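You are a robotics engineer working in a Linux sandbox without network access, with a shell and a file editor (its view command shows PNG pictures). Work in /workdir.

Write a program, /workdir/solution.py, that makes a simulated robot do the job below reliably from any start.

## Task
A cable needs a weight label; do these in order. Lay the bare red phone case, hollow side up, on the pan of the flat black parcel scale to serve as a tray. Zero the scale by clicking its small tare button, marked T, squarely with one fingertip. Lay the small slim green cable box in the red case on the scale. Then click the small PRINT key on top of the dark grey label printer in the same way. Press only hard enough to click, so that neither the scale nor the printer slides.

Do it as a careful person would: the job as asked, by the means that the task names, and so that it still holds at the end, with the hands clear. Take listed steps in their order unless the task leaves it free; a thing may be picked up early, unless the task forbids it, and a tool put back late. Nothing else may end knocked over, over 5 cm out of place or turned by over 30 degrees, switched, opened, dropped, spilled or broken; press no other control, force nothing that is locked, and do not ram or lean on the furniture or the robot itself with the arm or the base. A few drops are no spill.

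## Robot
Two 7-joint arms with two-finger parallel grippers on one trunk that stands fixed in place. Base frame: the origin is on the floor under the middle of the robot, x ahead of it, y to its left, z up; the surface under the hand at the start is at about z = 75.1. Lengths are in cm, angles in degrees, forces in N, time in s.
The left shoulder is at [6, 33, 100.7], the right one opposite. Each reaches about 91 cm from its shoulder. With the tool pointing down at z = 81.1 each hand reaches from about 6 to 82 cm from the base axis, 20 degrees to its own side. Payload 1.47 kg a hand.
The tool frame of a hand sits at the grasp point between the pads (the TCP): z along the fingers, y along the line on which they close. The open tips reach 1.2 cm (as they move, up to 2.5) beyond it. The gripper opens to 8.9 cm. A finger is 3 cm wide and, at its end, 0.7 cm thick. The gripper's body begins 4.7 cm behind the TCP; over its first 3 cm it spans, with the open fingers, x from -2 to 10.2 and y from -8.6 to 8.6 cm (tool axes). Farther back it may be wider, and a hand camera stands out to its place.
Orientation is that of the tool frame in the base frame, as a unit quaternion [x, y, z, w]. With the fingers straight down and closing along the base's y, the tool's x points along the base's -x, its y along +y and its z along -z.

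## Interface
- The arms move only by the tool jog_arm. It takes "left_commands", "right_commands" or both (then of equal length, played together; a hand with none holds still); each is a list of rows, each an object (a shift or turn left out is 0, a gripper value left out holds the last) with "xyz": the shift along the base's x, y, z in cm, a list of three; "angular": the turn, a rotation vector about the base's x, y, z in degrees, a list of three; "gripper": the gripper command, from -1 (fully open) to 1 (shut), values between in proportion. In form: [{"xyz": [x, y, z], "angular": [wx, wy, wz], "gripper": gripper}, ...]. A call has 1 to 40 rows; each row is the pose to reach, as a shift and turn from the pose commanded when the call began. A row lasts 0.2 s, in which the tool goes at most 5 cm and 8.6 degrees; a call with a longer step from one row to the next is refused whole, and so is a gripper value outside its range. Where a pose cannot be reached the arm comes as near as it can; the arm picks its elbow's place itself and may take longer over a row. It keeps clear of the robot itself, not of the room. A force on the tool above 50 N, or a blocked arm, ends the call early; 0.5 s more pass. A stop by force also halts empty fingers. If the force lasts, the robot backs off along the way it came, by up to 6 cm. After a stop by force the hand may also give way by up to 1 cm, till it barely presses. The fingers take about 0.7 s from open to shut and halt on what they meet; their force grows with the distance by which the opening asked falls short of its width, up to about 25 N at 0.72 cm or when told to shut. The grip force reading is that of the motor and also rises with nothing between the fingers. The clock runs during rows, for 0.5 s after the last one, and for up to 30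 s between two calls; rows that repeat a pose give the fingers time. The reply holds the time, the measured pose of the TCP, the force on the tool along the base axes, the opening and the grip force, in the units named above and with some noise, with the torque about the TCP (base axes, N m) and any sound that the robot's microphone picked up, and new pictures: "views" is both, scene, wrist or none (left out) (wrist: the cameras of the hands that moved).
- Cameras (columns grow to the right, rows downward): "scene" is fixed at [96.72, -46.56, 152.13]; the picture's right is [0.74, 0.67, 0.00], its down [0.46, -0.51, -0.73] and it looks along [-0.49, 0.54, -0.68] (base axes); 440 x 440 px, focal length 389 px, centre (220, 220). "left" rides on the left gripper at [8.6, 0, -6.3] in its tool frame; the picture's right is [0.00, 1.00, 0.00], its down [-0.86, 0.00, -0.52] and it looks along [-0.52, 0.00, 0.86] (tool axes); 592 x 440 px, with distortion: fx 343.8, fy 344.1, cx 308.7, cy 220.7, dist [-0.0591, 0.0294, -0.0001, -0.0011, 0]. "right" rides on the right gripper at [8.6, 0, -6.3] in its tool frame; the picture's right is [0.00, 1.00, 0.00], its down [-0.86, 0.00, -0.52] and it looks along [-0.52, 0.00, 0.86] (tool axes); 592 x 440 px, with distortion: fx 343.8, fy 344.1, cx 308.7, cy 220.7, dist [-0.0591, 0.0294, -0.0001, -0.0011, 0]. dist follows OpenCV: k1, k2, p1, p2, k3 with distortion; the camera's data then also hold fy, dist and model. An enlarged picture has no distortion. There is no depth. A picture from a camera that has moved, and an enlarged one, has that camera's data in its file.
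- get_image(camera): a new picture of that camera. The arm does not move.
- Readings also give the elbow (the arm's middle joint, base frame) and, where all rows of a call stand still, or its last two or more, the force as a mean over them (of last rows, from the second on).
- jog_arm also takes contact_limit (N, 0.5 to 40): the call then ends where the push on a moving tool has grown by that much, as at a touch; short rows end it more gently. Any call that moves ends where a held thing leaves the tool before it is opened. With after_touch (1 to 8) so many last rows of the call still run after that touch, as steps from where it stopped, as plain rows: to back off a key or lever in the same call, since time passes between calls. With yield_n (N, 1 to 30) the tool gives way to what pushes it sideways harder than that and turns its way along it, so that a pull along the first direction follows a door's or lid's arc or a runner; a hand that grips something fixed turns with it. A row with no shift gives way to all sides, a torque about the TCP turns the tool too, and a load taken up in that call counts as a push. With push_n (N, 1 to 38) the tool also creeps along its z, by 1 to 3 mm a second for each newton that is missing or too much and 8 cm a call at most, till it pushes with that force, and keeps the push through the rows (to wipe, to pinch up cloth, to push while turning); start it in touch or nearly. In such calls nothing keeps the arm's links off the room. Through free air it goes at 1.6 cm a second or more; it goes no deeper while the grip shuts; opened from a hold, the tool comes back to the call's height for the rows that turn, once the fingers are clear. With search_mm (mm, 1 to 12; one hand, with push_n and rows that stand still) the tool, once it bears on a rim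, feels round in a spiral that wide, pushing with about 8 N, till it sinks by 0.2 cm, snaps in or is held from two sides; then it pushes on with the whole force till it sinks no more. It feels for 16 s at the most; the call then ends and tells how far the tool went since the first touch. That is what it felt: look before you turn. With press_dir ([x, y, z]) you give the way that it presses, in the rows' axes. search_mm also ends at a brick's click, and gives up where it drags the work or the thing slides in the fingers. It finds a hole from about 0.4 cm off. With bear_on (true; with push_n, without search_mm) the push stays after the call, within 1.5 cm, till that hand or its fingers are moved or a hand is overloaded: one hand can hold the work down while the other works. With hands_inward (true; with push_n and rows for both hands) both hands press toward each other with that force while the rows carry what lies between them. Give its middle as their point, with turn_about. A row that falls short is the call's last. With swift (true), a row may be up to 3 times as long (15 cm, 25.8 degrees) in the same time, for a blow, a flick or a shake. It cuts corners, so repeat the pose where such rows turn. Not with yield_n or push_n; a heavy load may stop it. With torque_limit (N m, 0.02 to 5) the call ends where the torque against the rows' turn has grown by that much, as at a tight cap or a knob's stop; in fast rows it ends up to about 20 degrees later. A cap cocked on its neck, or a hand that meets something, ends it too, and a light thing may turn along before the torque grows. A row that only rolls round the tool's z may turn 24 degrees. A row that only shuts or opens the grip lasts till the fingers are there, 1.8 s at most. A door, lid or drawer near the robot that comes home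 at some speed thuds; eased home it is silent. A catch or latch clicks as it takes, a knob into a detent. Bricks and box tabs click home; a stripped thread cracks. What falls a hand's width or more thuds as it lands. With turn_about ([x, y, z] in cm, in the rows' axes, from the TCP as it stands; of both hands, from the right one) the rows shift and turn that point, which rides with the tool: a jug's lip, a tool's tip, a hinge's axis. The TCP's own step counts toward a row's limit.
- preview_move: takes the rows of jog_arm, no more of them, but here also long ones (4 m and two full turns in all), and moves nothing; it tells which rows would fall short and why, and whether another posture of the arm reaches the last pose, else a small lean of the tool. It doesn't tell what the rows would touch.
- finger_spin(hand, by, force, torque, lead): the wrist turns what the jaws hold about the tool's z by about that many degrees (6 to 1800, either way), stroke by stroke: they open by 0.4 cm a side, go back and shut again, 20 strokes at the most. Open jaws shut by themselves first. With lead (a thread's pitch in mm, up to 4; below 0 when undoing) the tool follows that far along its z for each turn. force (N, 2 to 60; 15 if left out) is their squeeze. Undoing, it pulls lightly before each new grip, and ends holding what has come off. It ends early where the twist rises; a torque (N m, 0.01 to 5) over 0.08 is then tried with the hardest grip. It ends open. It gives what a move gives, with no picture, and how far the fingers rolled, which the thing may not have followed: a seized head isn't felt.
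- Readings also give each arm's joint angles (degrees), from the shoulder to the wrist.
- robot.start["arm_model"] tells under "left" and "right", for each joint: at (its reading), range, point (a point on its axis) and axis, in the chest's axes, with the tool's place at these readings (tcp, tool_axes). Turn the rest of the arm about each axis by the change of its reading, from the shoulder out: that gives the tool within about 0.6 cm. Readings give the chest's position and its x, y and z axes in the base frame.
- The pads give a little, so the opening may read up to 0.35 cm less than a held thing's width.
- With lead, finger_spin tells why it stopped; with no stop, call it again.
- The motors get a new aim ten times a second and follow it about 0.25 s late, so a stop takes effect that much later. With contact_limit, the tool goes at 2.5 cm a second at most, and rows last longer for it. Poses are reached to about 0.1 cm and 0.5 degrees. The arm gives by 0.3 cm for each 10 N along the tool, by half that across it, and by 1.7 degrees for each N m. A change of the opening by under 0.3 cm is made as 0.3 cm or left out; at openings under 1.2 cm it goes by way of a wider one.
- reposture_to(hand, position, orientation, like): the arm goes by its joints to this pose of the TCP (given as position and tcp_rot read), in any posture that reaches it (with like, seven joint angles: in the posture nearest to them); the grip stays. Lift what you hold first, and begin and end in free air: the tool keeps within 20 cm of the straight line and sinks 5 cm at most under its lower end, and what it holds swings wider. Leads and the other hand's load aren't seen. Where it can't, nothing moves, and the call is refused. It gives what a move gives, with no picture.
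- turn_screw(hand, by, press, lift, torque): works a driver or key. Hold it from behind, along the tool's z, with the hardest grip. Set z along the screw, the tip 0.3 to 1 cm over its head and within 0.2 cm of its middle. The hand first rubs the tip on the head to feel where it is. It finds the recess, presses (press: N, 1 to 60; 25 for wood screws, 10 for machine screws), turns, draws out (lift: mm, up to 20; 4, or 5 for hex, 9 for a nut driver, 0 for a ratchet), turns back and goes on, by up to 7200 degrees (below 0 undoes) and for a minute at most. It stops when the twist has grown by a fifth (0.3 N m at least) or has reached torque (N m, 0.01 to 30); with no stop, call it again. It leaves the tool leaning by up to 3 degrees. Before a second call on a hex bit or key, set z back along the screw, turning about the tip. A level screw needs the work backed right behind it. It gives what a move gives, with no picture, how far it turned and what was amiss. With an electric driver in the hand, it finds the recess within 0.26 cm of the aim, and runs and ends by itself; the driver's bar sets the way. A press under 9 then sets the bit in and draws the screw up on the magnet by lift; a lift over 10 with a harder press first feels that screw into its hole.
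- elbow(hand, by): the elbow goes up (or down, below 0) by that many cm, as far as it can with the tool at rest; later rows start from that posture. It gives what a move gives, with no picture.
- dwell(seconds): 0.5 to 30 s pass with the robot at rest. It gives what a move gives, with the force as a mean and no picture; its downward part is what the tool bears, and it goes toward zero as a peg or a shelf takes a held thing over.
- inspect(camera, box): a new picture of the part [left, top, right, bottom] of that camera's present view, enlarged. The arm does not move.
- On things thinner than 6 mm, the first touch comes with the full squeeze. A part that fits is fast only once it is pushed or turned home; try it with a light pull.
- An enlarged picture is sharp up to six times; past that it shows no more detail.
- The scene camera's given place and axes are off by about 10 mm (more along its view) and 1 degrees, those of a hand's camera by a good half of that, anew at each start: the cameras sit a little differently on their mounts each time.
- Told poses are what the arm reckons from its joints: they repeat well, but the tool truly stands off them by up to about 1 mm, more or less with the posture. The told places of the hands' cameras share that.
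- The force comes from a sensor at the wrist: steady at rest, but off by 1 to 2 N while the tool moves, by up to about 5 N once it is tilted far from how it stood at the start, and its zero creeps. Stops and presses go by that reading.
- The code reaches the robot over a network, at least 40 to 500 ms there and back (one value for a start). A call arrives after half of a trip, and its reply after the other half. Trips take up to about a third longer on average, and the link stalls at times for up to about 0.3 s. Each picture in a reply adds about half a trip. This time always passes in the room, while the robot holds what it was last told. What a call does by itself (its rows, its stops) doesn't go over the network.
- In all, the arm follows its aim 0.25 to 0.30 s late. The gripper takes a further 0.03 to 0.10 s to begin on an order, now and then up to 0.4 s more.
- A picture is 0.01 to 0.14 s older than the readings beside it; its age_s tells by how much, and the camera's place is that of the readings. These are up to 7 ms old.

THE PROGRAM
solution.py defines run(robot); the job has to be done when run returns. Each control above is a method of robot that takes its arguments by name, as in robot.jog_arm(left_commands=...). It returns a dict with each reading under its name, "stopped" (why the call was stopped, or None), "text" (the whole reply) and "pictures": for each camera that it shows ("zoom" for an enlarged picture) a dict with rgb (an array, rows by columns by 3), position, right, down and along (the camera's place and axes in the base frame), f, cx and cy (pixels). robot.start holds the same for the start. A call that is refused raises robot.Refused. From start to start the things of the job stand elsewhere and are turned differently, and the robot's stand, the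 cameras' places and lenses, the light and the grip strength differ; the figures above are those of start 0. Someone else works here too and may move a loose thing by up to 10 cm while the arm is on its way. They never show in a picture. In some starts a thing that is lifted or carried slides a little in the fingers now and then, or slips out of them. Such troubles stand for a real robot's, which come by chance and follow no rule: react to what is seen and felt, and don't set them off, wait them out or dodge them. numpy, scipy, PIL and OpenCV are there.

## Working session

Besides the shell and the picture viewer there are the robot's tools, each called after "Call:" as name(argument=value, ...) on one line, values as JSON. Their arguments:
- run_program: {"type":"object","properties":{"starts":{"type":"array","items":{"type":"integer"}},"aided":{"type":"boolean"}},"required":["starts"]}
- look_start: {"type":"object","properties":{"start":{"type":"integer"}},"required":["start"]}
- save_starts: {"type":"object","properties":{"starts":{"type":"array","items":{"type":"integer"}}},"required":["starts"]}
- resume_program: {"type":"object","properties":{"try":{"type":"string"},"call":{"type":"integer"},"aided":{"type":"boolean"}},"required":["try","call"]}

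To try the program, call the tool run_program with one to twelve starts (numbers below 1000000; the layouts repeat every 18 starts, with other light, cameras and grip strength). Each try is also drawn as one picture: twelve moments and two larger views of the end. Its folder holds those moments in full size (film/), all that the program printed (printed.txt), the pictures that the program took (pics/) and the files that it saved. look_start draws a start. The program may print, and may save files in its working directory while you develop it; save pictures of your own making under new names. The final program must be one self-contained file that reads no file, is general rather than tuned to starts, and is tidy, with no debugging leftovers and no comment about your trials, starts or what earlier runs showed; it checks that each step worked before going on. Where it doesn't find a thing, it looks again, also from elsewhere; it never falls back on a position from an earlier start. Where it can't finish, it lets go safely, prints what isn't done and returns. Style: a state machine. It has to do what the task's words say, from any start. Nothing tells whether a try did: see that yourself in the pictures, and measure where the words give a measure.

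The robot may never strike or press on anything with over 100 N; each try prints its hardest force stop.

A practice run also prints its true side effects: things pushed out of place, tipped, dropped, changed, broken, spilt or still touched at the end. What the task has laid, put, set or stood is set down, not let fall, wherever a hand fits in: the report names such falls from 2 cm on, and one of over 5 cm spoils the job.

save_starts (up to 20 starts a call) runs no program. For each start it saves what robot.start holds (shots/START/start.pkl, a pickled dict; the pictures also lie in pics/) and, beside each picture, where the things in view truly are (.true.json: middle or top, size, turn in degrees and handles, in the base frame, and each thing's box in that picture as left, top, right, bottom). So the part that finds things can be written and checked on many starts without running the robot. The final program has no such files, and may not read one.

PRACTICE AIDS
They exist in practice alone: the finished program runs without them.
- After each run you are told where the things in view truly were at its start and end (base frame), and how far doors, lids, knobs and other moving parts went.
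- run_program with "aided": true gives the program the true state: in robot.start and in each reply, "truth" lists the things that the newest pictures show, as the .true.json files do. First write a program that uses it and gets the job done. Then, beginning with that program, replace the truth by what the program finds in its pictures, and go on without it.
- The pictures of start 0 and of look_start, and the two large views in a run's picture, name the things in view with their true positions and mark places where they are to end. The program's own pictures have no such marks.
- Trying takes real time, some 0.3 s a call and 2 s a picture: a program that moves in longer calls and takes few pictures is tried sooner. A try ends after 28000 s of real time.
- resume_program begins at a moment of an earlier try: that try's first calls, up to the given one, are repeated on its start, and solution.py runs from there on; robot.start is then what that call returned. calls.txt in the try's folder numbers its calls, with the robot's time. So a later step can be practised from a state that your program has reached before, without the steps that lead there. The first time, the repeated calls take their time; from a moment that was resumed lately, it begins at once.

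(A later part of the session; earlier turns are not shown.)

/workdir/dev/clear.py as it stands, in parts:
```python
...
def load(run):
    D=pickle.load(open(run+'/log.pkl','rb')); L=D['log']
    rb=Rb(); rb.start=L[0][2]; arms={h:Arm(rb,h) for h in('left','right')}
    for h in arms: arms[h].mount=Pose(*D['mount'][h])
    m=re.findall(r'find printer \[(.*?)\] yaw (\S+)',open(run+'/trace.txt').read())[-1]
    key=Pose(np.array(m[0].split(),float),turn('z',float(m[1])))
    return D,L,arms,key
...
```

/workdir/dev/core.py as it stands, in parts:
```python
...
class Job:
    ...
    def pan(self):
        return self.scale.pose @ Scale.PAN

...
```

Call:
run_program(starts=[36001,36002,36005,36007,36010,36011,36012,36015,36016,36018,36021,36027])

```text
start 36001: the program ran to its end; ended at 181 s after 116 calls; force stops 0; side effects: none; picture: runs/018_start36001/film.png
truly, at the start (base frame, cm): bare phone case middle [29.4, 15.2, 75.2], turned 154.0 degrees; parcel scale pan top [43.8, -9.1, 76.4], turned -92.0 degrees; parcel scale tare button middle [33.2, -14.2, 76.5], slid to -0.0 (shut 0.0, open 0.2); cable box middle [33.4, 33.8, 75.5], turned 81.0 degrees; red phone case top [29.4, 15.2, 74.8], turned 154.0 degrees; print key middle [83.3, 5.8, 82.8], slid to -0.0 (shut 0.0, open 0.2); parcel scale middle [42.0, -9.0, 75.5], turned -92.0 degrees; screen glass middle [55.6, -22.5, 75.6], turned -92.0 degrees; customer phone middle [55.6, -22.5, 75.1], turned -92.0 degrees; sponge middle [54.1, -35.4, 76.2]; packed phone case middle [57.8, 7.0, 75.2], turned -92.0 degrees; bare phone case middle [56.0, 32.5, 75.2], turned -88.0 degrees; empty yellow-topped sleeve middle [58.0, 20.0, 74.7]; bare phone case middle [56.3, 42.0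, 75.2], turned -94.0 degrees; curing lamp start key middle [79.4, -12.5, 80.8], slid to -0.0 (shut 0.0, open 0.2)
truly, at the end (base frame, cm): bare phone case middle [43.7, -8.9, 77.0], turned 178.0 degrees; parcel scale pan top [43.8, -9.1, 76.4], turned -92.0 degrees; parcel scale tare button middle [33.2, -14.2, 76.5], slid to -0.0 (shut 0.0, open 0.2); cable box middle [43.7, -9.0, 77.5], turned -2.0 degrees; red phone case top [43.7, -8.9, 76.6], turned 178.0 degrees; print key middle [83.3, 5.8, 82.8], slid to -0.0 (shut 0.0, open 0.2)
truly, parts that move: parcel scale tare button slides from 0 (shut) to 2 (open) mm: -0 at the start, -0 to 2 on the way, -0 at the end; print key slides from 0 (shut) to 2 (open) mm: -0 at the start, -0 to 1.5 on the way, -0 at the end; curing lamp start key slides from 0 (shut) to 2 (open) mm: -0 at the start, -0 to -0 on the way, -0 at the end; curing lamp drawer slides from 0 (shut) to 175 (open) mm: 0 at the start, 0 to 0 on the way, 0 at the end; label printer lid turns from 0 (shut) to 105 (open) degrees: -0 at the start, -0 to -0 on the way, -0 at the end; sealer time dial turns from -45 (shut) to 45 (open) degrees: -45 at the start, -45 to -45 on the way, -45 at the end; sealer arm turns from -20 (shut) to 0 (open) degrees: -20 at the start, -20 to -20 on the way, -20 at the end
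Done: the cable is weighed and its label printed.

start 36002: the program ran to its end; ended at 221 s after 122 calls; force stops 0; side effects: none; picture: runs/018_start36002/film.png
truly, at the start (base frame, cm): bare phone case middle [40.0, 7.1, 75.4], turned 60.0 degrees; parcel scale pan top [47.8, -16.0, 76.6], turned -95.0 degrees; parcel scale tare button middle [36.9, -20.6, 76.8], slid to -0.0 (shut 0.0, open 0.2); cable box middle [41.6, 23.4, 75.7], turned -1.0 degrees; red phone case top [40.0, 7.1, 75.0], turned 60.0 degrees; print key middle [87.9, -3.2, 83.1], slid to -0.0 (shut 0.0, open 0.2); parcel scale middle [46.0, -15.8, 75.7], turned -95.0 degrees; empty yellow-topped sleeve middle [63.4, 12.3, 75.0]; packed phone case middle [62.6, -0.7, 75.4], turned -95.0 degrees; bare phone case middle [62.0, 24.9, 75.4], turned -91.0 degrees; screen glass middle [58.8, -30.0, 75.8], turned -95.0 degrees; customer phone middle [58.8, -30.0, 75.3], turned -95.0 degrees; bare phone case middle [62.8, 34.4, 75.4], turned -97.0 degrees; sponge middle [56.7, -42.8, 76.5]
truly, at the end (base frame, cm): bare phone case middle [47.7, -15.8, 77.2], turned -4.0 degrees; parcel scale pan top [47.8, -16.0, 76.6], turned -95.0 degrees; parcel scale tare button middle [36.9, -20.6, 76.8], slid to -0.0 (shut 0.0, open 0.2); cable box middle [47.7, -16.0, 77.7], turned -4.0 degrees; red phone case top [47.7, -15.8, 76.8], turned -4.0 degrees; print key middle [87.9, -3.2, 83.1], slid to -0.0 (shut 0.0, open 0.2); sponge middle [56.7, -42.8, 76.5]
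truly, parts that move: parcel scale tare button slides from 0 (shut) to 2 (open) mm: -0 at the start, -0 to 2 on the way, -0 at the end; print key slides from 0 (shut) to 2 (open) mm: -0 at the start, -0 to 1.4 on the way, -0 at the end; curing lamp start key slides from 0 (shut) to 2 (open) mm: -0 at the start, -0 to -0 on the way, -0 at the end; curing lamp drawer slides from 0 (shut) to 175 (open) mm: 0 at the start, 0 to 0 on the way, 0 at the end; label printer lid turns from 0 (shut) to 105 (open) degrees: -0 at the start, -0 to -0 on the way, -0 at the end; sealer time dial turns from -45 (shut) to 45 (open) degrees: -45 at the start, -45 to -45 on the way, -45 at the end; sealer arm turns from -20 (shut) to 0 (open) degrees: -20 at the start, -20 to -20 on the way, -20 at the end
Done: the cable is weighed and its label printed.

start 36005: the program ran to its end; ended at 226 s after 144 calls; force stops 0; side effects: none; picture: runs/018_start36005/film.png
truly, at the start (base frame, cm): bare phone case middle [42.3, 9.5, 76.5], turned -86.0 degrees; parcel scale pan top [48.7, -16.7, 77.7], turned -94.0 degrees; parcel scale tare button middle [38.0, -21.5, 77.9], slid to -0.0 (shut 0.0, open 0.2); cable box middle [37.0, 40.3, 76.8], turned -180.0 degrees; red phone case top [42.3, 9.5, 76.1], turned -86.0 degrees; print key middle [88.7, -3.4, 84.2], slid to -0.0 (shut 0.0, open 0.2); parcel scale middle [46.9, -16.6, 76.8], turned -94.0 degrees; screen glass middle [60.0, -30.6, 76.9], turned -94.0 degrees; customer phone middle [60.0, -30.6, 76.4], turned -94.0 degrees; sponge middle [58.0, -43.5, 77.6]; bare phone case middle [62.4, 24.4, 76.5], turned -90.0 degrees; packed phone case middle [63.3, -1.2, 76.5], turned -94.0 degrees;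 empty yellow-topped sleeve middle [64.0, 11.7, 76.1]; bare phone case middle [63.1, 33.9, 76.5], turned -96.0 degrees
truly, at the end (base frame, cm): bare phone case middle [48.7, -16.8, 78.3], turned 176.0 degrees; parcel scale pan top [48.7, -16.7, 77.7], turned -94.0 degrees; parcel scale tare button middle [38.0, -21.5, 77.9], slid to -0.0 (shut 0.0, open 0.2); cable box middle [48.8, -16.8, 78.8], turned 176.0 degrees; red phone case top [48.7, -16.8, 77.9], turned 176.0 degrees; print key middle [88.7, -3.4, 84.2], slid to -0.0 (shut 0.0, open 0.2); sponge middle [58.0, -43.5, 77.6]
truly, parts that move: parcel scale tare button slides from 0 (shut) to 2 (open) mm: -0 at the start, -0 to 2 on the way, -0 at the end; print key slides from 0 (shut) to 2 (open) mm: -0 at the start, -0 to 1.5 on the way, -0 at the end; curing lamp start key slides from 0 (shut) to 2 (open) mm: -0 at the start, -0 to -0 on the way, -0 at the end; curing lamp drawer slides from 0 (shut) to 175 (open) mm: 0 at the start, 0 to 0 on the way, 0 at the end; label printer lid turns from 0 (shut) to 105 (open) degrees: -0 at the start, -0 to -0 on the way, -0 at the end; sealer time dial turns from -45 (shut) to 45 (open) degrees: -45 at the start, -45 to -45 on the way, -45 at the end; sealer arm turns from -20 (shut) to 0 (open) degrees: -20 at the start, -20 to -20 on the way, -20 at the end
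LAY_BOX: stopped in row 7 (left hand): the held thing left the tool; the commanded pose is now the measured one
Done: the cable is weighed and its label printed.

start 36007: the program ran to its end; ended at 210 s after 134 calls; force stops 0; side effects: none; picture: runs/018_start36007/film.png
truly, at the start (base frame, cm): bare phone case middle [32.5, 16.8, 76.5], turned 96.0 degrees; parcel scale pan top [44.7, -10.8, 77.7], turned -93.0 degrees; parcel scale tare button middle [34.0, -15.7, 77.8], slid to -0.0 (shut 0.0, open 0.2); cable box middle [40.2, 44.7, 76.8], turned -36.0 degrees; red phone case top [32.5, 16.8, 76.1], turned 96.0 degrees; print key middle [84.4, 3.3, 84.2], slid to -0.0 (shut 0.0, open 0.2); parcel scale middle [42.9, -10.7, 76.8], turned -93.0 degrees; screen glass middle [56.2, -24.4, 76.9], turned -93.0 degrees; packed phone case middle [59.0, 5.0, 76.5], turned -93.0 degrees; customer phone middle [56.2, -24.4, 76.4], turned -93.0 degrees; bare phone case middle [57.7, 30.6, 76.5], turned -89.0 degrees; bare phone case middle [58.2, 40.1, 76.5], turned -95.0 degrees; empty yellow-topped sleeve middle [59.4, 18.0, 76.1]; sponge middle [54.4, -37.4, 77.5]
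truly, at the end (base frame, cm): bare phone case middle [44.8, -10.5, 78.3], turned -3.0 degrees; parcel scale pan top [44.7, -10.8, 77.7], turned -93.0 degrees; parcel scale tare button middle [34.0, -15.7, 77.8], slid to -0.0 (shut 0.0, open 0.2); cable box middle [44.7, -10.7, 78.8], turned 177.0 degrees; red phone case top [44.8, -10.5, 77.9], turned -3.0 degrees; print key middle [84.4, 3.3, 84.2], slid to -0.0 (shut 0.0, open 0.2)
truly, parts that move: parcel scale tare button slides from 0 (shut) to 2 (open) mm: -0 at the start, -0 to 2 on the way, -0 at the end; print key slides from 0 (shut) to 2 (open) mm: -0 at the start, -0 to 1.5 on the way, -0 at the end; curing lamp start key slides from 0 (shut) to 2 (open) mm: -0 at the start, -0 to -0 on the way, -0 at the end; curing lamp drawer slides from 0 (shut) to 175 (open) mm: 0 at the start, 0 to 0 on the way, 0 at the end; label printer lid turns from 0 (shut) to 105 (open) degrees: -0 at the start, -0 to -0 on the way, -0 at the end; sealer arm turns from -20 (shut) to 0 (open) degrees: -20 at the start, -20 to -20 on the way, -20 at the end; sealer time dial turns from -45 (shut) to 45 (open) degrees: -45 at the start, -45 to -45 on the way, -45 at the end
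LAY_CASE: stopped in row 7 (left hand): the held thing left the tool; the commanded pose is now the measured one
Done: the cable is weighed and its label printed.

start 36010: the program ran to its end; ended at 182 s after 118 calls; force stops 0; side effects: none; picture: runs/018_start36010/film.png
truly, at the start (base frame, cm): bare phone case middle [36.3, 31.8, 75.7], turned -123.0 degrees; parcel scale pan top [53.0, -11.7, 76.9], turned -84.0 degrees; parcel scale tare button middle [43.3, -18.4, 77.1], slid to -0.0 (shut 0.0, open 0.2); cable box middle [45.7, 17.7, 76.0], turned -77.0 degrees; red phone case top [36.3, 31.8, 75.3], turned -123.0 degrees; print key middle [89.9, 8.7, 83.4], slid to -0.0 (shut 0.0, open 0.2); parcel scale middle [51.2, -11.9, 76.0], turned -84.0 degrees; bare phone case middle [59.0, 31.2, 75.7], turned -80.0 degrees; empty yellow-topped sleeve middle [62.8, 19.0, 75.3]; bare phone case middle [57.9, 40.6, 75.7], turned -86.0 degrees; packed phone case middle [64.5, 6.2, 75.7], turned -84.0 degrees
truly, at the end (base frame, cm): bare phone case middle [53.1, -11.5, 77.5], turned -174.0 degrees; parcel scale pan top [53.0, -11.7, 76.9], turned -84.0 degrees; parcel scale tare button middle [43.3, -18.4, 77.1], slid to -0.0 (shut 0.0, open 0.2); cable box middle [53.1, -11.5, 78.0], turned -173.0 degrees; red phone case top [53.1, -11.5, 77.1], turned -174.0 degrees; print key middle [89.9, 8.7, 83.4], slid to -0.0 (shut 0.0, open 0.2)
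truly, parts that move: parcel scale tare button slides from 0 (shut) to 2 (open) mm: -0 at the start, -0 to 2 on the way, -0 at the end; print key slides from 0 (shut) to 2 (open) mm: -0 at the start, -0 to 1.5 on the way, -0 at the end; curing lamp start key slides from 0 (shut) to 2 (open) mm: -0 at the start, -0 to -0 on the way, -0 at the end; curing lamp drawer slides from 0 (shut) to 175 (open) mm: 0 at the start, 0 to 0 on the way, 0 at the end; label printer lid turns from 0 (shut) to 105 (open) degrees: -0 at the start, -0 to -0 on the way, -0 at the end; sealer time dial turns from -45 (shut) to 45 (open) degrees: -45 at the start, -45 to -45 on the way, -45 at the end; sealer arm turns from -20 (shut) to 0 (open) degrees: -20 at the start, -20 to -20 on the way, -20 at the end
Done: the cable is weighed and its label printed.

start 36011: the program ran to its end; ended at 194 s after 116 calls; force stops 0; side effects: none; picture: runs/018_start36011/film.png
truly, at the start (base frame, cm): bare phone case middle [37.8, 33.0, 74.7], turned -179.0 degrees; parcel scale pan top [48.5, -3.5, 75.9], turned -83.0 degrees; parcel scale tare button middle [38.8, -10.1, 76.1], slid to -0.0 (shut 0.0, open 0.2); cable box middle [22.3, 51.3, 75.0], turned -121.0 degrees; red phone case top [37.8, 33.0, 74.3], turned -179.0 degrees; print key middle [85.3, 17.1, 82.4], slid to -0.0 (shut 0.0, open 0.2); bare phone case middle [53.2, 48.9, 74.7], turned -85.0 degrees; parcel scale middle [46.7, -3.7, 75.0], turned -83.0 degrees; bare phone case middle [54.3, 39.5, 74.7], turned -79.0 degrees; sealer time dial middle [64.0, 52.7, 77.5], turned to -45.0 degrees (shut -45.0, open 45.0); packed phone case middle [60.0, 14.4, 74.7], turned -83.0 degrees; screen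 glass middle [62.1, -15.0, 75.1], turned -83.0 degrees; customer phone middle [62.1, -15.0, 74.6], turned -83.0 degrees; desk charger middle [58.3, 70.1, 75.9], turned -83.0 degrees; empty yellow-topped sleeve middle [58.2, 27.3, 74.3]; sealer arm middle [79.7, 54.5, 89.3], turned to -20.0 degrees (shut -20.0, open 0.0)
truly, at the end (base frame, cm): bare phone case middle [48.5, -3.5, 76.5], turned -173.0 degrees; parcel scale pan top [48.5, -3.5, 75.9], turned -83.0 degrees; parcel scale tare button middle [38.8, -10.1, 76.1], slid to -0.0 (shut 0.0, open 0.2); cable box middle [48.5, -3.5, 77.0], turned -173.0 degrees; red phone case top [48.5, -3.5, 76.1], turned -173.0 degrees; print key middle [85.3, 17.1, 82.4], slid to -0.0 (shut 0.0, open 0.2); bare phone case middle [53.2, 48.9, 74.7], turned -85.0 degrees
truly, parts that move: parcel scale tare button slides from 0 (shut) to 2 (open) mm: -0 at the start, -0 to 2 on the way, -0 at the end; print key slides from 0 (shut) to 2 (open) mm: -0 at the start, -0 to 1.5 on the way, -0 at the end; sealer time dial turns from -45 (shut) to 45 (open) degrees: -45 at the start, -45 to -45 on the way, -45 at the end; sealer arm turns from -20 (shut) to 0 (open) degrees: -20 at the start, -20 to -20 on the way, -20 at the end; curing lamp start key slides from 0 (shut) to 2 (open) mm: -0 at the start, -0 to -0 on the way, -0 at the end; curing lamp drawer slides from 0 (shut) to 175 (open) mm: 0 at the start, 0 to 0 on the way, 0 at the end; label printer lid turns from 0 (shut) to 105 (open) degrees: -0 at the start, -0 to -0 on the way, -0 at the end
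Done: the cable is weighed and its label printed.

start 36012: the program ran to its end; ended at 228 s after 115 calls; force stops 0; side effects: none; picture: runs/018_start36012/film.png
truly, at the start (base frame, cm): bare phone case middle [37.1, 12.9, 75.6], turned 79.0 degrees; parcel scale pan top [48.1, -6.9, 76.8], turned -90.0 degrees; parcel scale tare button middle [37.8, -12.5, 76.9], slid to -0.0 (shut 0.0, open 0.2); cable box middle [29.9, 48.1, 75.9], turned 163.0 degrees; red phone case top [37.1, 12.9, 75.2], turned 79.0 degrees; print key middle [87.0, 9.5, 83.3], slid to -0.0 (shut 0.0, open 0.2); parcel scale middle [46.3, -6.9, 75.9], turned -90.0 degrees; bare phone case middle [58.6, 35.1, 75.6], turned -86.0 degrees; empty yellow-topped sleeve middle [61.1, 22.7, 75.2]; screen glass middle [60.4, -19.8, 76.0], turned -90.0 degrees; customer phone middle [60.4, -19.8, 75.5], turned -90.0 degrees; packed phone case middle [61.5, 9.7, 75.6], turned -90.0 degrees; bare phone case middle [58.6, 44.6, 75.6], turned -92.0 degrees; sponge middle [59.5, -32.8, 76.6]
truly, at the end (base frame, cm): bare phone case middle [48.0, -6.7, 77.4], turned 1.0 degrees; parcel scale pan top [48.1, -6.9, 76.8], turned -90.0 degrees; parcel scale tare button middle [37.8, -12.5, 76.9], slid to -0.0 (shut 0.0, open 0.2); cable box middle [48.0, -6.8, 77.9], turned 1.0 degrees; red phone case top [48.0, -6.7, 77.0], turned 1.0 degrees; print key middle [87.0, 9.5, 83.3], slid to -0.0 (shut 0.0, open 0.2)
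truly, parts that move: parcel scale tare button slides from 0 (shut) to 2 (open) mm: -0 at the start, -0 to 2 on the way, -0 at the end; print key slides from 0 (shut) to 2 (open) mm: -0 at the start, -0 to 1.5 on the way, -0 at the end; curing lamp start key slides from 0 (shut) to 2 (open) mm: -0 at the start, -0 to -0 on the way, -0 at the end; curing lamp drawer slides from 0 (shut) to 175 (open) mm: 0 at the start, 0 to 0 on the way, 0 at the end; label printer lid turns from 0 (shut) to 105 (open) degrees: -0 at the start, -0 to -0 on the way, -0 at the end; sealer time dial turns from -45 (shut) to 45 (open) degrees: -45 at the start, -45 to -45 on the way, -45 at the end; sealer arm turns from -20 (shut) to 0 (open) degrees: -20 at the start, -20 to -20 on the way, -20 at the end
Done: the cable is weighed and its label printed.

start 36015: the program ran to its end; ended at 186 s after 118 calls; force stops 0; side effects: none; picture: runs/018_start36015/film.png
truly, at the start (base frame, cm): bare phone case middle [36.6, 14.8, 76.5], turned 136.0 degrees; parcel scale pan top [45.6, -8.2, 77.8], turned -91.0 degrees; parcel scale tare button middle [35.2, -13.5, 77.9], slid to -0.0 (shut 0.0, open 0.2); cable box middle [39.1, 33.4, 76.9], turned 20.0 degrees; red phone case top [36.6, 14.8, 76.2], turned 136.0 degrees; print key middle [84.8, 7.3, 84.2], slid to -0.0 (shut 0.0, open 0.2); parcel scale middle [43.8, -8.2, 76.9], turned -91.0 degrees; empty yellow-topped sleeve middle [59.3, 21.0, 76.1]; bare phone case middle [57.1, 33.6, 76.5], turned -87.0 degrees; packed phone case middle [59.4, 8.0, 76.6], turned -91.0 degrees; bare phone case middle [57.3, 43.1, 76.5], turned -93.0 degrees; screen glass middle [57.6, -21.4, 77.0], turned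 -91.0 degrees; sealer time dial middle [68.5, 45.4, 79.4], turned to -45.0 degrees (shut -45.0, open 45.0); customer phone middle [57.6, -21.4, 76.4], turned -91.0 degrees; sealer arm middle [84.3, 45.1, 91.2], turned to -20.0 degrees (shut -20.0, open 0.0); sponge middle [56.4, -34.4, 77.6]
truly, at the end (base frame, cm): bare phone case middle [45.5, -8.3, 78.3], turned 179.0 degrees; parcel scale pan top [45.6, -8.2, 77.8], turned -91.0 degrees; parcel scale tare button middle [35.2, -13.5, 77.9], slid to -0.0 (shut 0.0, open 0.2); cable box middle [45.5, -8.2, 78.9], turned -1.0 degrees; red phone case top [45.5, -8.3, 78.0], turned 179.0 degrees; print key middle [84.8, 7.3, 84.2], slid to -0.0 (shut 0.0, open 0.2)
truly, parts that move: parcel scale tare button slides from 0 (shut) to 2 (open) mm: -0 at the start, -0 to 2 on the way, -0 at the end; print key slides from 0 (shut) to 2 (open) mm: -0 at the start, -0 to 1.5 on the way, -0 at the end; sealer time dial turns from -45 (shut) to 45 (open) degrees: -45 at the start, -45 to -45 on the way, -45 at the end; sealer arm turns from -20 (shut) to 0 (open) degrees: -20 at the start, -20 to -20 on the way, -20 at the end; curing lamp start key slides from 0 (shut) to 2 (open) mm: -0 at the start, -0 to -0 on the way, -0 at the end; curing lamp drawer slides from 0 (shut) to 175 (open) mm: 0 at the start, 0 to 0 on the way, 0 at the end; label printer lid turns from 0 (shut) to 105 (open) degrees: -0 at the start, -0 to -0 on the way, -0 at the end
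Done: the cable is weighed and its label printed.

start 36016: the program ran to its end; ended at 180 s after 110 calls; force stops 0; side effects: none; picture: runs/018_start36016/film.png
truly, at the start (base frame, cm): bare phone case middle [28.0, 13.3, 74.6], turned -132.0 degrees; parcel scale pan top [43.4, -9.2, 75.9], turned -91.0 degrees; parcel scale tare button middle [32.9, -14.5, 76.0], slid to -0.0 (shut 0.0, open 0.2); cable box middle [30.6, 48.8, 75.0], turned 67.0 degrees; red phone case top [28.0, 13.3, 74.3], turned -132.0 degrees; print key middle [82.5, 6.5, 82.3], slid to -0.0 (shut 0.0, open 0.2); parcel scale middle [41.6, -9.1, 75.0], turned -91.0 degrees; bare phone case middle [54.8, 42.2, 74.6], turned -93.0 degrees; sealer time dial middle [66.0, 44.5, 77.5], turned to -45.0 degrees (shut -45.0, open 45.0); bare phone case middle [54.6, 32.7, 74.6], turned -87.0 degrees; packed phone case middle [57.0, 7.2, 74.7], turned -91.0 degrees; screen glass middle [55.4, -22.3, 75.1], turned -91.0 degrees; customer phone middle [55.4, -22.3, 74.5], turned -91.0 degrees; sealer arm middle [81.7, 44.3, 89.3], turned to -20.0 degrees (shut -20.0, open 0.0); desk charger middle [62.6, 62.6, 75.9], turned -91.0 degrees; empty yellow-topped sleeve middle [56.9, 20.2, 74.2]
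truly, at the end (base frame, cm): bare phone case middle [43.3, -9.2, 76.4], turned 179.0 degrees; parcel scale pan top [43.4, -9.2, 75.9], turned -91.0 degrees; parcel scale tare button middle [32.9, -14.5, 76.0], slid to -0.0 (shut 0.0, open 0.2); cable box middle [43.4, -9.2, 77.0], turned -1.0 degrees; red phone case top [43.3, -9.2, 76.1], turned 179.0 degrees; print key middle [82.5, 6.5, 82.3], slid to -0.0 (shut 0.0, open 0.2)
truly, parts that move: parcel scale tare button slides from 0 (shut) to 2 (open) mm: -0 at the start, -0 to 1.9 on the way, -0 at the end; print key slides from 0 (shut) to 2 (open) mm: -0 at the start, -0 to 1.5 on the way, -0 at the end; sealer time dial turns from -45 (shut) to 45 (open) degrees: -45 at the start, -45 to -45 on the way, -45 at the end; sealer arm turns from -20 (shut) to 0 (open) degrees: -20 at the start, -20 to -20 on the way, -20 at the end; curing lamp start key slides from 0 (shut) to 2 (open) mm: -0 at the start, -0 to -0 on the way, -0 at the end; curing lamp drawer slides from 0 (shut) to 175 (open) mm: 0 at the start, 0 to 0 on the way, 0 at the end; label printer lid turns from 0 (shut) to 105 (open) degrees: -0 at the start, -0 to -0 on the way, -0 at the end
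Done: the cable is weighed and its label printed.

start 36018: the program ran to its end; ended at 194 s after 116 calls; force stops 0; side effects: none; picture: runs/018_start36018/film.png
truly, at the start (base frame, cm): bare phone case middle [33.0, 12.7, 74.7], turned -147.0 degrees; parcel scale pan top [48.4, -11.5, 75.9], turned -96.0 degrees; parcel scale tare button middle [37.4, -15.8, 76.0], slid to -0.0 (shut 0.0, open 0.2); cable box middle [47.2, 13.3, 75.0], turned -18.0 degrees; red phone case top [33.0, 12.7, 74.3], turned -147.0 degrees; print key middle [88.8, 0.3, 82.3], slid to -0.0 (shut 0.0, open 0.2); parcel scale middle [46.6, -11.3, 75.0], turned -96.0 degrees; screen glass middle [59.1, -25.8, 75.1], turned -96.0 degrees; customer phone middle [59.1, -25.8, 74.6], turned -96.0 degrees; sponge middle [56.6, -38.6, 75.7]; packed phone case middle [63.6, 3.4, 74.7], turned -96.0 degrees
truly, at the end (base frame, cm): bare phone case middle [48.2, -11.4, 76.5], turned 174.0 degrees; parcel scale pan top [48.4, -11.5, 75.9], turned -96.0 degrees; parcel scale tare button middle [37.4, -15.8, 76.0], slid to -0.0 (shut 0.0, open 0.2); cable box middle [48.2, -11.4, 77.0], turned -6.0 degrees; red phone case top [48.2, -11.4, 76.1], turned 174.0 degrees; print key middle [88.8, 0.3, 82.3], slid to -0.0 (shut 0.0, open 0.2)
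truly, parts that move: parcel scale tare button slides from 0 (shut) to 2 (open) mm: -0 at the start, -0 to 2 on the way, -0 at the end; print key slides from 0 (shut) to 2 (open) mm: -0 at the start, -0 to 1.5 on the way, -0 at the end; curing lamp start key slides from 0 (shut) to 2 (open) mm: -0 at the start, -0 to -0 on the way, -0 at the end; curing lamp drawer slides from 0 (shut) to 175 (open) mm: 0 at the start, 0 to 0 on the way, 0 at the end; label printer lid turns from 0 (shut) to 105 (open) degrees: -0 at the start, -0 to -0 on the way, -0 at the end; sealer arm turns from -20 (shut) to 0 (open) degrees: -20 at the start, -20 to -20 on the way, -20 at the end
Done: the cable is weighed and its label printed.

start 36021: the program ran to its end; ended at 181 s after 119 calls; force stops 0; side effects: none; picture: runs/018_start36021/film.png
truly, at the start (base frame, cm): bare phone case middle [38.3, 9.6, 75.1], turned -151.0 degrees; parcel scale pan top [44.9, -10.3, 76.4], turned -92.0 degrees; parcel scale tare button middle [34.3, -15.4, 76.5], slid to -0.0 (shut 0.0, open 0.2); cable box middle [40.1, 26.3, 75.5], turned -25.0 degrees; red phone case top [38.3, 9.6, 74.8], turned -151.0 degrees; print key middle [84.5, 4.2, 82.8], slid to -0.0 (shut 0.0, open 0.2); parcel scale middle [43.1, -10.2, 75.5], turned -92.0 degrees; empty yellow-topped sleeve middle [59.3, 18.6, 74.7]; packed phone case middle [59.1, 5.6, 75.2], turned -92.0 degrees; bare phone case middle [57.4, 31.2, 75.1], turned -88.0 degrees; screen glass middle [56.6, -23.8, 75.6], turned -92.0 degrees; customer phone middle [56.6, -23.8, 75.0], turned -92.0 degrees; bare phone case middle [57.8, 40.7, 75.1], turned -94.0 degrees; sponge middle [55.0, -36.8, 76.2]
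truly, at the end (base frame, cm): bare phone case middle [44.8, -10.4, 76.9], turned 177.0 degrees; parcel scale pan top [44.9, -10.3, 76.4], turned -92.0 degrees; parcel scale tare button middle [34.3, -15.4, 76.5], slid to -0.0 (shut 0.0, open 0.2); cable box middle [44.7, -10.7, 77.5], turned -3.0 degrees; red phone case top [44.8, -10.4, 76.6], turned 177.0 degrees; print key middle [84.5, 4.2, 82.8], slid to -0.0 (shut 0.0, open 0.2)
truly, parts that move: parcel scale tare button slides from 0 (shut) to 2 (open) mm: -0 at the start, -0 to 2 on the way, -0 at the end; print key slides from 0 (shut) to 2 (open) mm: -0 at the start, -0 to 1.5 on the way, -0 at the end; curing lamp start key slides from 0 (shut) to 2 (open) mm: -0 at the start, -0 to -0 on the way, -0 at the end; curing lamp drawer slides from 0 (shut) to 175 (open) mm: 0 at the start, 0 to 0 on the way, 0 at the end; label printer lid turns from 0 (shut) to 105 (open) degrees: -0 at the start, -0 to -0 on the way, -0 at the end; sealer arm turns from -20 (shut) to 0 (open) degrees: -20 at the start, -20 to -20 on the way, -20 at the end; sealer time dial turns from -45 (shut) to 45 (open) degrees: -45 at the start, -45 to -45 on the way, -45 at the end
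Done: the cable is weighed and its label printed.

start 36027: the program ran to its end; ended at 190 s after 118 calls; force stops 0; side effects: none; picture: runs/018_start36027/film.png
truly, at the start (base frame, cm): bare phone case middle [39.7, 1.8, 75.0], turned -120.0 degrees; parcel scale pan top [48.2, -21.7, 76.2], turned -97.0 degrees; parcel scale tare button middle [37.2, -26.0, 76.3], slid to -0.0 (shut 0.0, open 0.2); cable box middle [47.3, 24.4, 75.3], turned -162.0 degrees; red phone case top [39.7, 1.8, 74.6], turned -120.0 degrees; print key middle [88.7, -10.1, 82.6], slid to -0.0 (shut 0.0, open 0.2); parcel scale middle [46.4, -21.5, 75.3], turned -97.0 degrees; bare phone case middle [63.7, 18.8, 75.0], turned -93.0 degrees; empty yellow-topped sleeve middle [64.7, 6.1, 74.5]; bare phone case middle [64.8, 28.2, 75.0], turned -99.0 degrees; screen glass middle [58.8, -36.0, 75.4], turned -97.0 degrees; packed phone case middle [63.5, -6.9, 75.0], turned -97.0 degrees; customer phone middle [58.8, -36.0, 74.9], turned -97.0 degrees; sealer time dial middle [76.2, 29.4, 77.8], turned to -45.0 degrees (shut -45.0, open 45.0); sponge middle [56.3, -48.8, 76.0]
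truly, at the end (base frame, cm): bare phone case middle [48.2, -21.4, 76.8], turned 174.0 degrees; parcel scale pan top [48.2, -21.7, 76.2], turned -97.0 degrees; parcel scale tare button middle [37.2, -26.0, 76.3], slid to -0.0 (shut 0.0, open 0.2); cable box middle [48.2, -21.4, 77.3], turned 174.0 degrees; red phone case top [48.2, -21.4, 76.4], turned 174.0 degrees; print key middle [88.7, -10.1, 82.6], slid to -0.0 (shut 0.0, open 0.2); sponge middle [56.3, -48.8, 76.0]
truly, parts that move: parcel scale tare button slides from 0 (shut) to 2 (open) mm: -0 at the start, -0 to 2 on the way, -0 at the end; print key slides from 0 (shut) to 2 (open) mm: -0 at the start, -0 to 1.5 on the way, -0 at the end; sealer time dial turns from -45 (shut) to 45 (open) degrees: -45 at the start, -45 to -45 on the way, -45 at the end; curing lamp start key slides from 0 (shut) to 2 (open) mm: -0 at the start, -0 to -0 on the way, -0 at the end; label printer lid turns from 0 (shut) to 105 (open) degrees: -0 at the start, -0 to -0 on the way, -0 at the end; curing lamp drawer slides from 0 (shut) to 175 (open) mm: 0 at the start, 0 to 0 on the way, 0 at the end; sealer arm turns from -20 (shut) to 0 (open) degrees: -20 at the start, -20 to -20 on the way, -20 at the end
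Done: the cable is weighed and its label printed.
```

```bash
cd /workdir && ls runs/018_start36001/pics | tail -8 | tr '\n' ' '; cat $(ls runs/018_start36001/pics/*.json | tail -1) | tr -d ' \n' | cut -c1-600; echo; cat runs/018_start36001/calls.txt | tail -4
```

```text
119_left.json 119_left.png 122_left.json 122_left.png 124_left.json 124_left.png 140_left.json 140_left.png {"position":[81.55,8.36,110.03],"right":[-0.3098,-0.9508,0.005],"down":[-0.9508,0.3098,0.004],"along":[-0.0054,-0.0035,-1.0],"f":343.8,"cx":308.7,"cy":220.7,"fy":344.1,"dist":[-0.0591,0.0294,-0.0001,-0.0011,0],"model":"radial","age_s":0.023}

113 175.7 s reposture_to
114 176.5 s jog_arm
115 178.5 s jog_arm
116 180.5 s reposture_to
```

```bash
cd /workdir && cat > dev/proof.py <<'E'
"""Per try: top-down crops of the scale (after laying, after tare, after box) and printer (before, after)."""
import sys,glob,json,numpy as np,cv2
def truth(s):
    T={}
    for f in glob.glob(f'shots/{s%18}/pics/*.true.json'):
        for t in json.load(open(f))['things']: T[t['name']]=t
    return T
def crop(f,c,yaw,size,n=150):
    d=json.load(open(f[:-3]+'json')); im=cv2.imread(f); a=np.radians(yaw)
    u=np.linspace(-size/2,size/2,n); x,y=np.meshgrid(u,-u)
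    P=np.stack([c[0]+x*np.cos(a)-y*np.sin(a),c[1]+x*np.sin(a)+y*np.cos(a),c[2]+0*x],-1)-d['position']
    z=P@d['along']
    return cv2.remap(im,np.float32(P@d['right']/z*d['f']+d['cx']),np.float32(P@d['down']/z*d['f']+d['cy']),cv2.INTER_LINEAR)
def aimed(f,c):
    d=json.load(open(f[:-3]+'json')); v=np.subtract(c,d['position']); r=np.linalg.norm(v)
    return r>24 and v@d['along']/r>0.985
rows=[]
for run in sys.argv[1:]:
    s=int(run.split('start')[1]); T=truth(s); pan=T['parcel scale pan']; yaw=pan['yaw']; a=np.radians(yaw)
    R=np.array([[np.cos(a),-np.sin(a),0],[np.sin(a),np.cos(a),0],[0,0,1]])
    sc=pan['top']+R@[0.6,-3.3,0]; pr=T['print key']['centre']+R@[-2.5,-2,0]
    F=sorted(glob.glob(run+'/pics/*.png'),key=lambda f:int(f.split('/')[-1].split('_')[0]))
    F=[f for f in F if 'scene' not in f and not f.split('/')[-1].startswith('000')][10:]
    S=[f for f in F if aimed(f,sc)]; P=[f for f in F if aimed(f,pr)]
    S=(S[:2]+S[-1:]); tiles=[crop(f,sc,yaw,21) for f in S]+[crop(f,pr+R@[0,-1,0],yaw,14) for f in (P[0],P[-1])]
    while len(tiles)<5: tiles.append(0*tiles[0])
    row=np.hstack(tiles); cv2.putText(row,str(s),(2,12),0,0.45,(0,255,255),1); rows.append(row)
if len(rows)%2: rows.append(0*rows[0])
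cv2.imwrite('dev/s.jpg',np.hstack([np.vstack(rows[::2]),np.vstack(rows[1::2])]),[1,88])
E
python3 dev/proof.py runs/018_*
```

```text
(no output)
```

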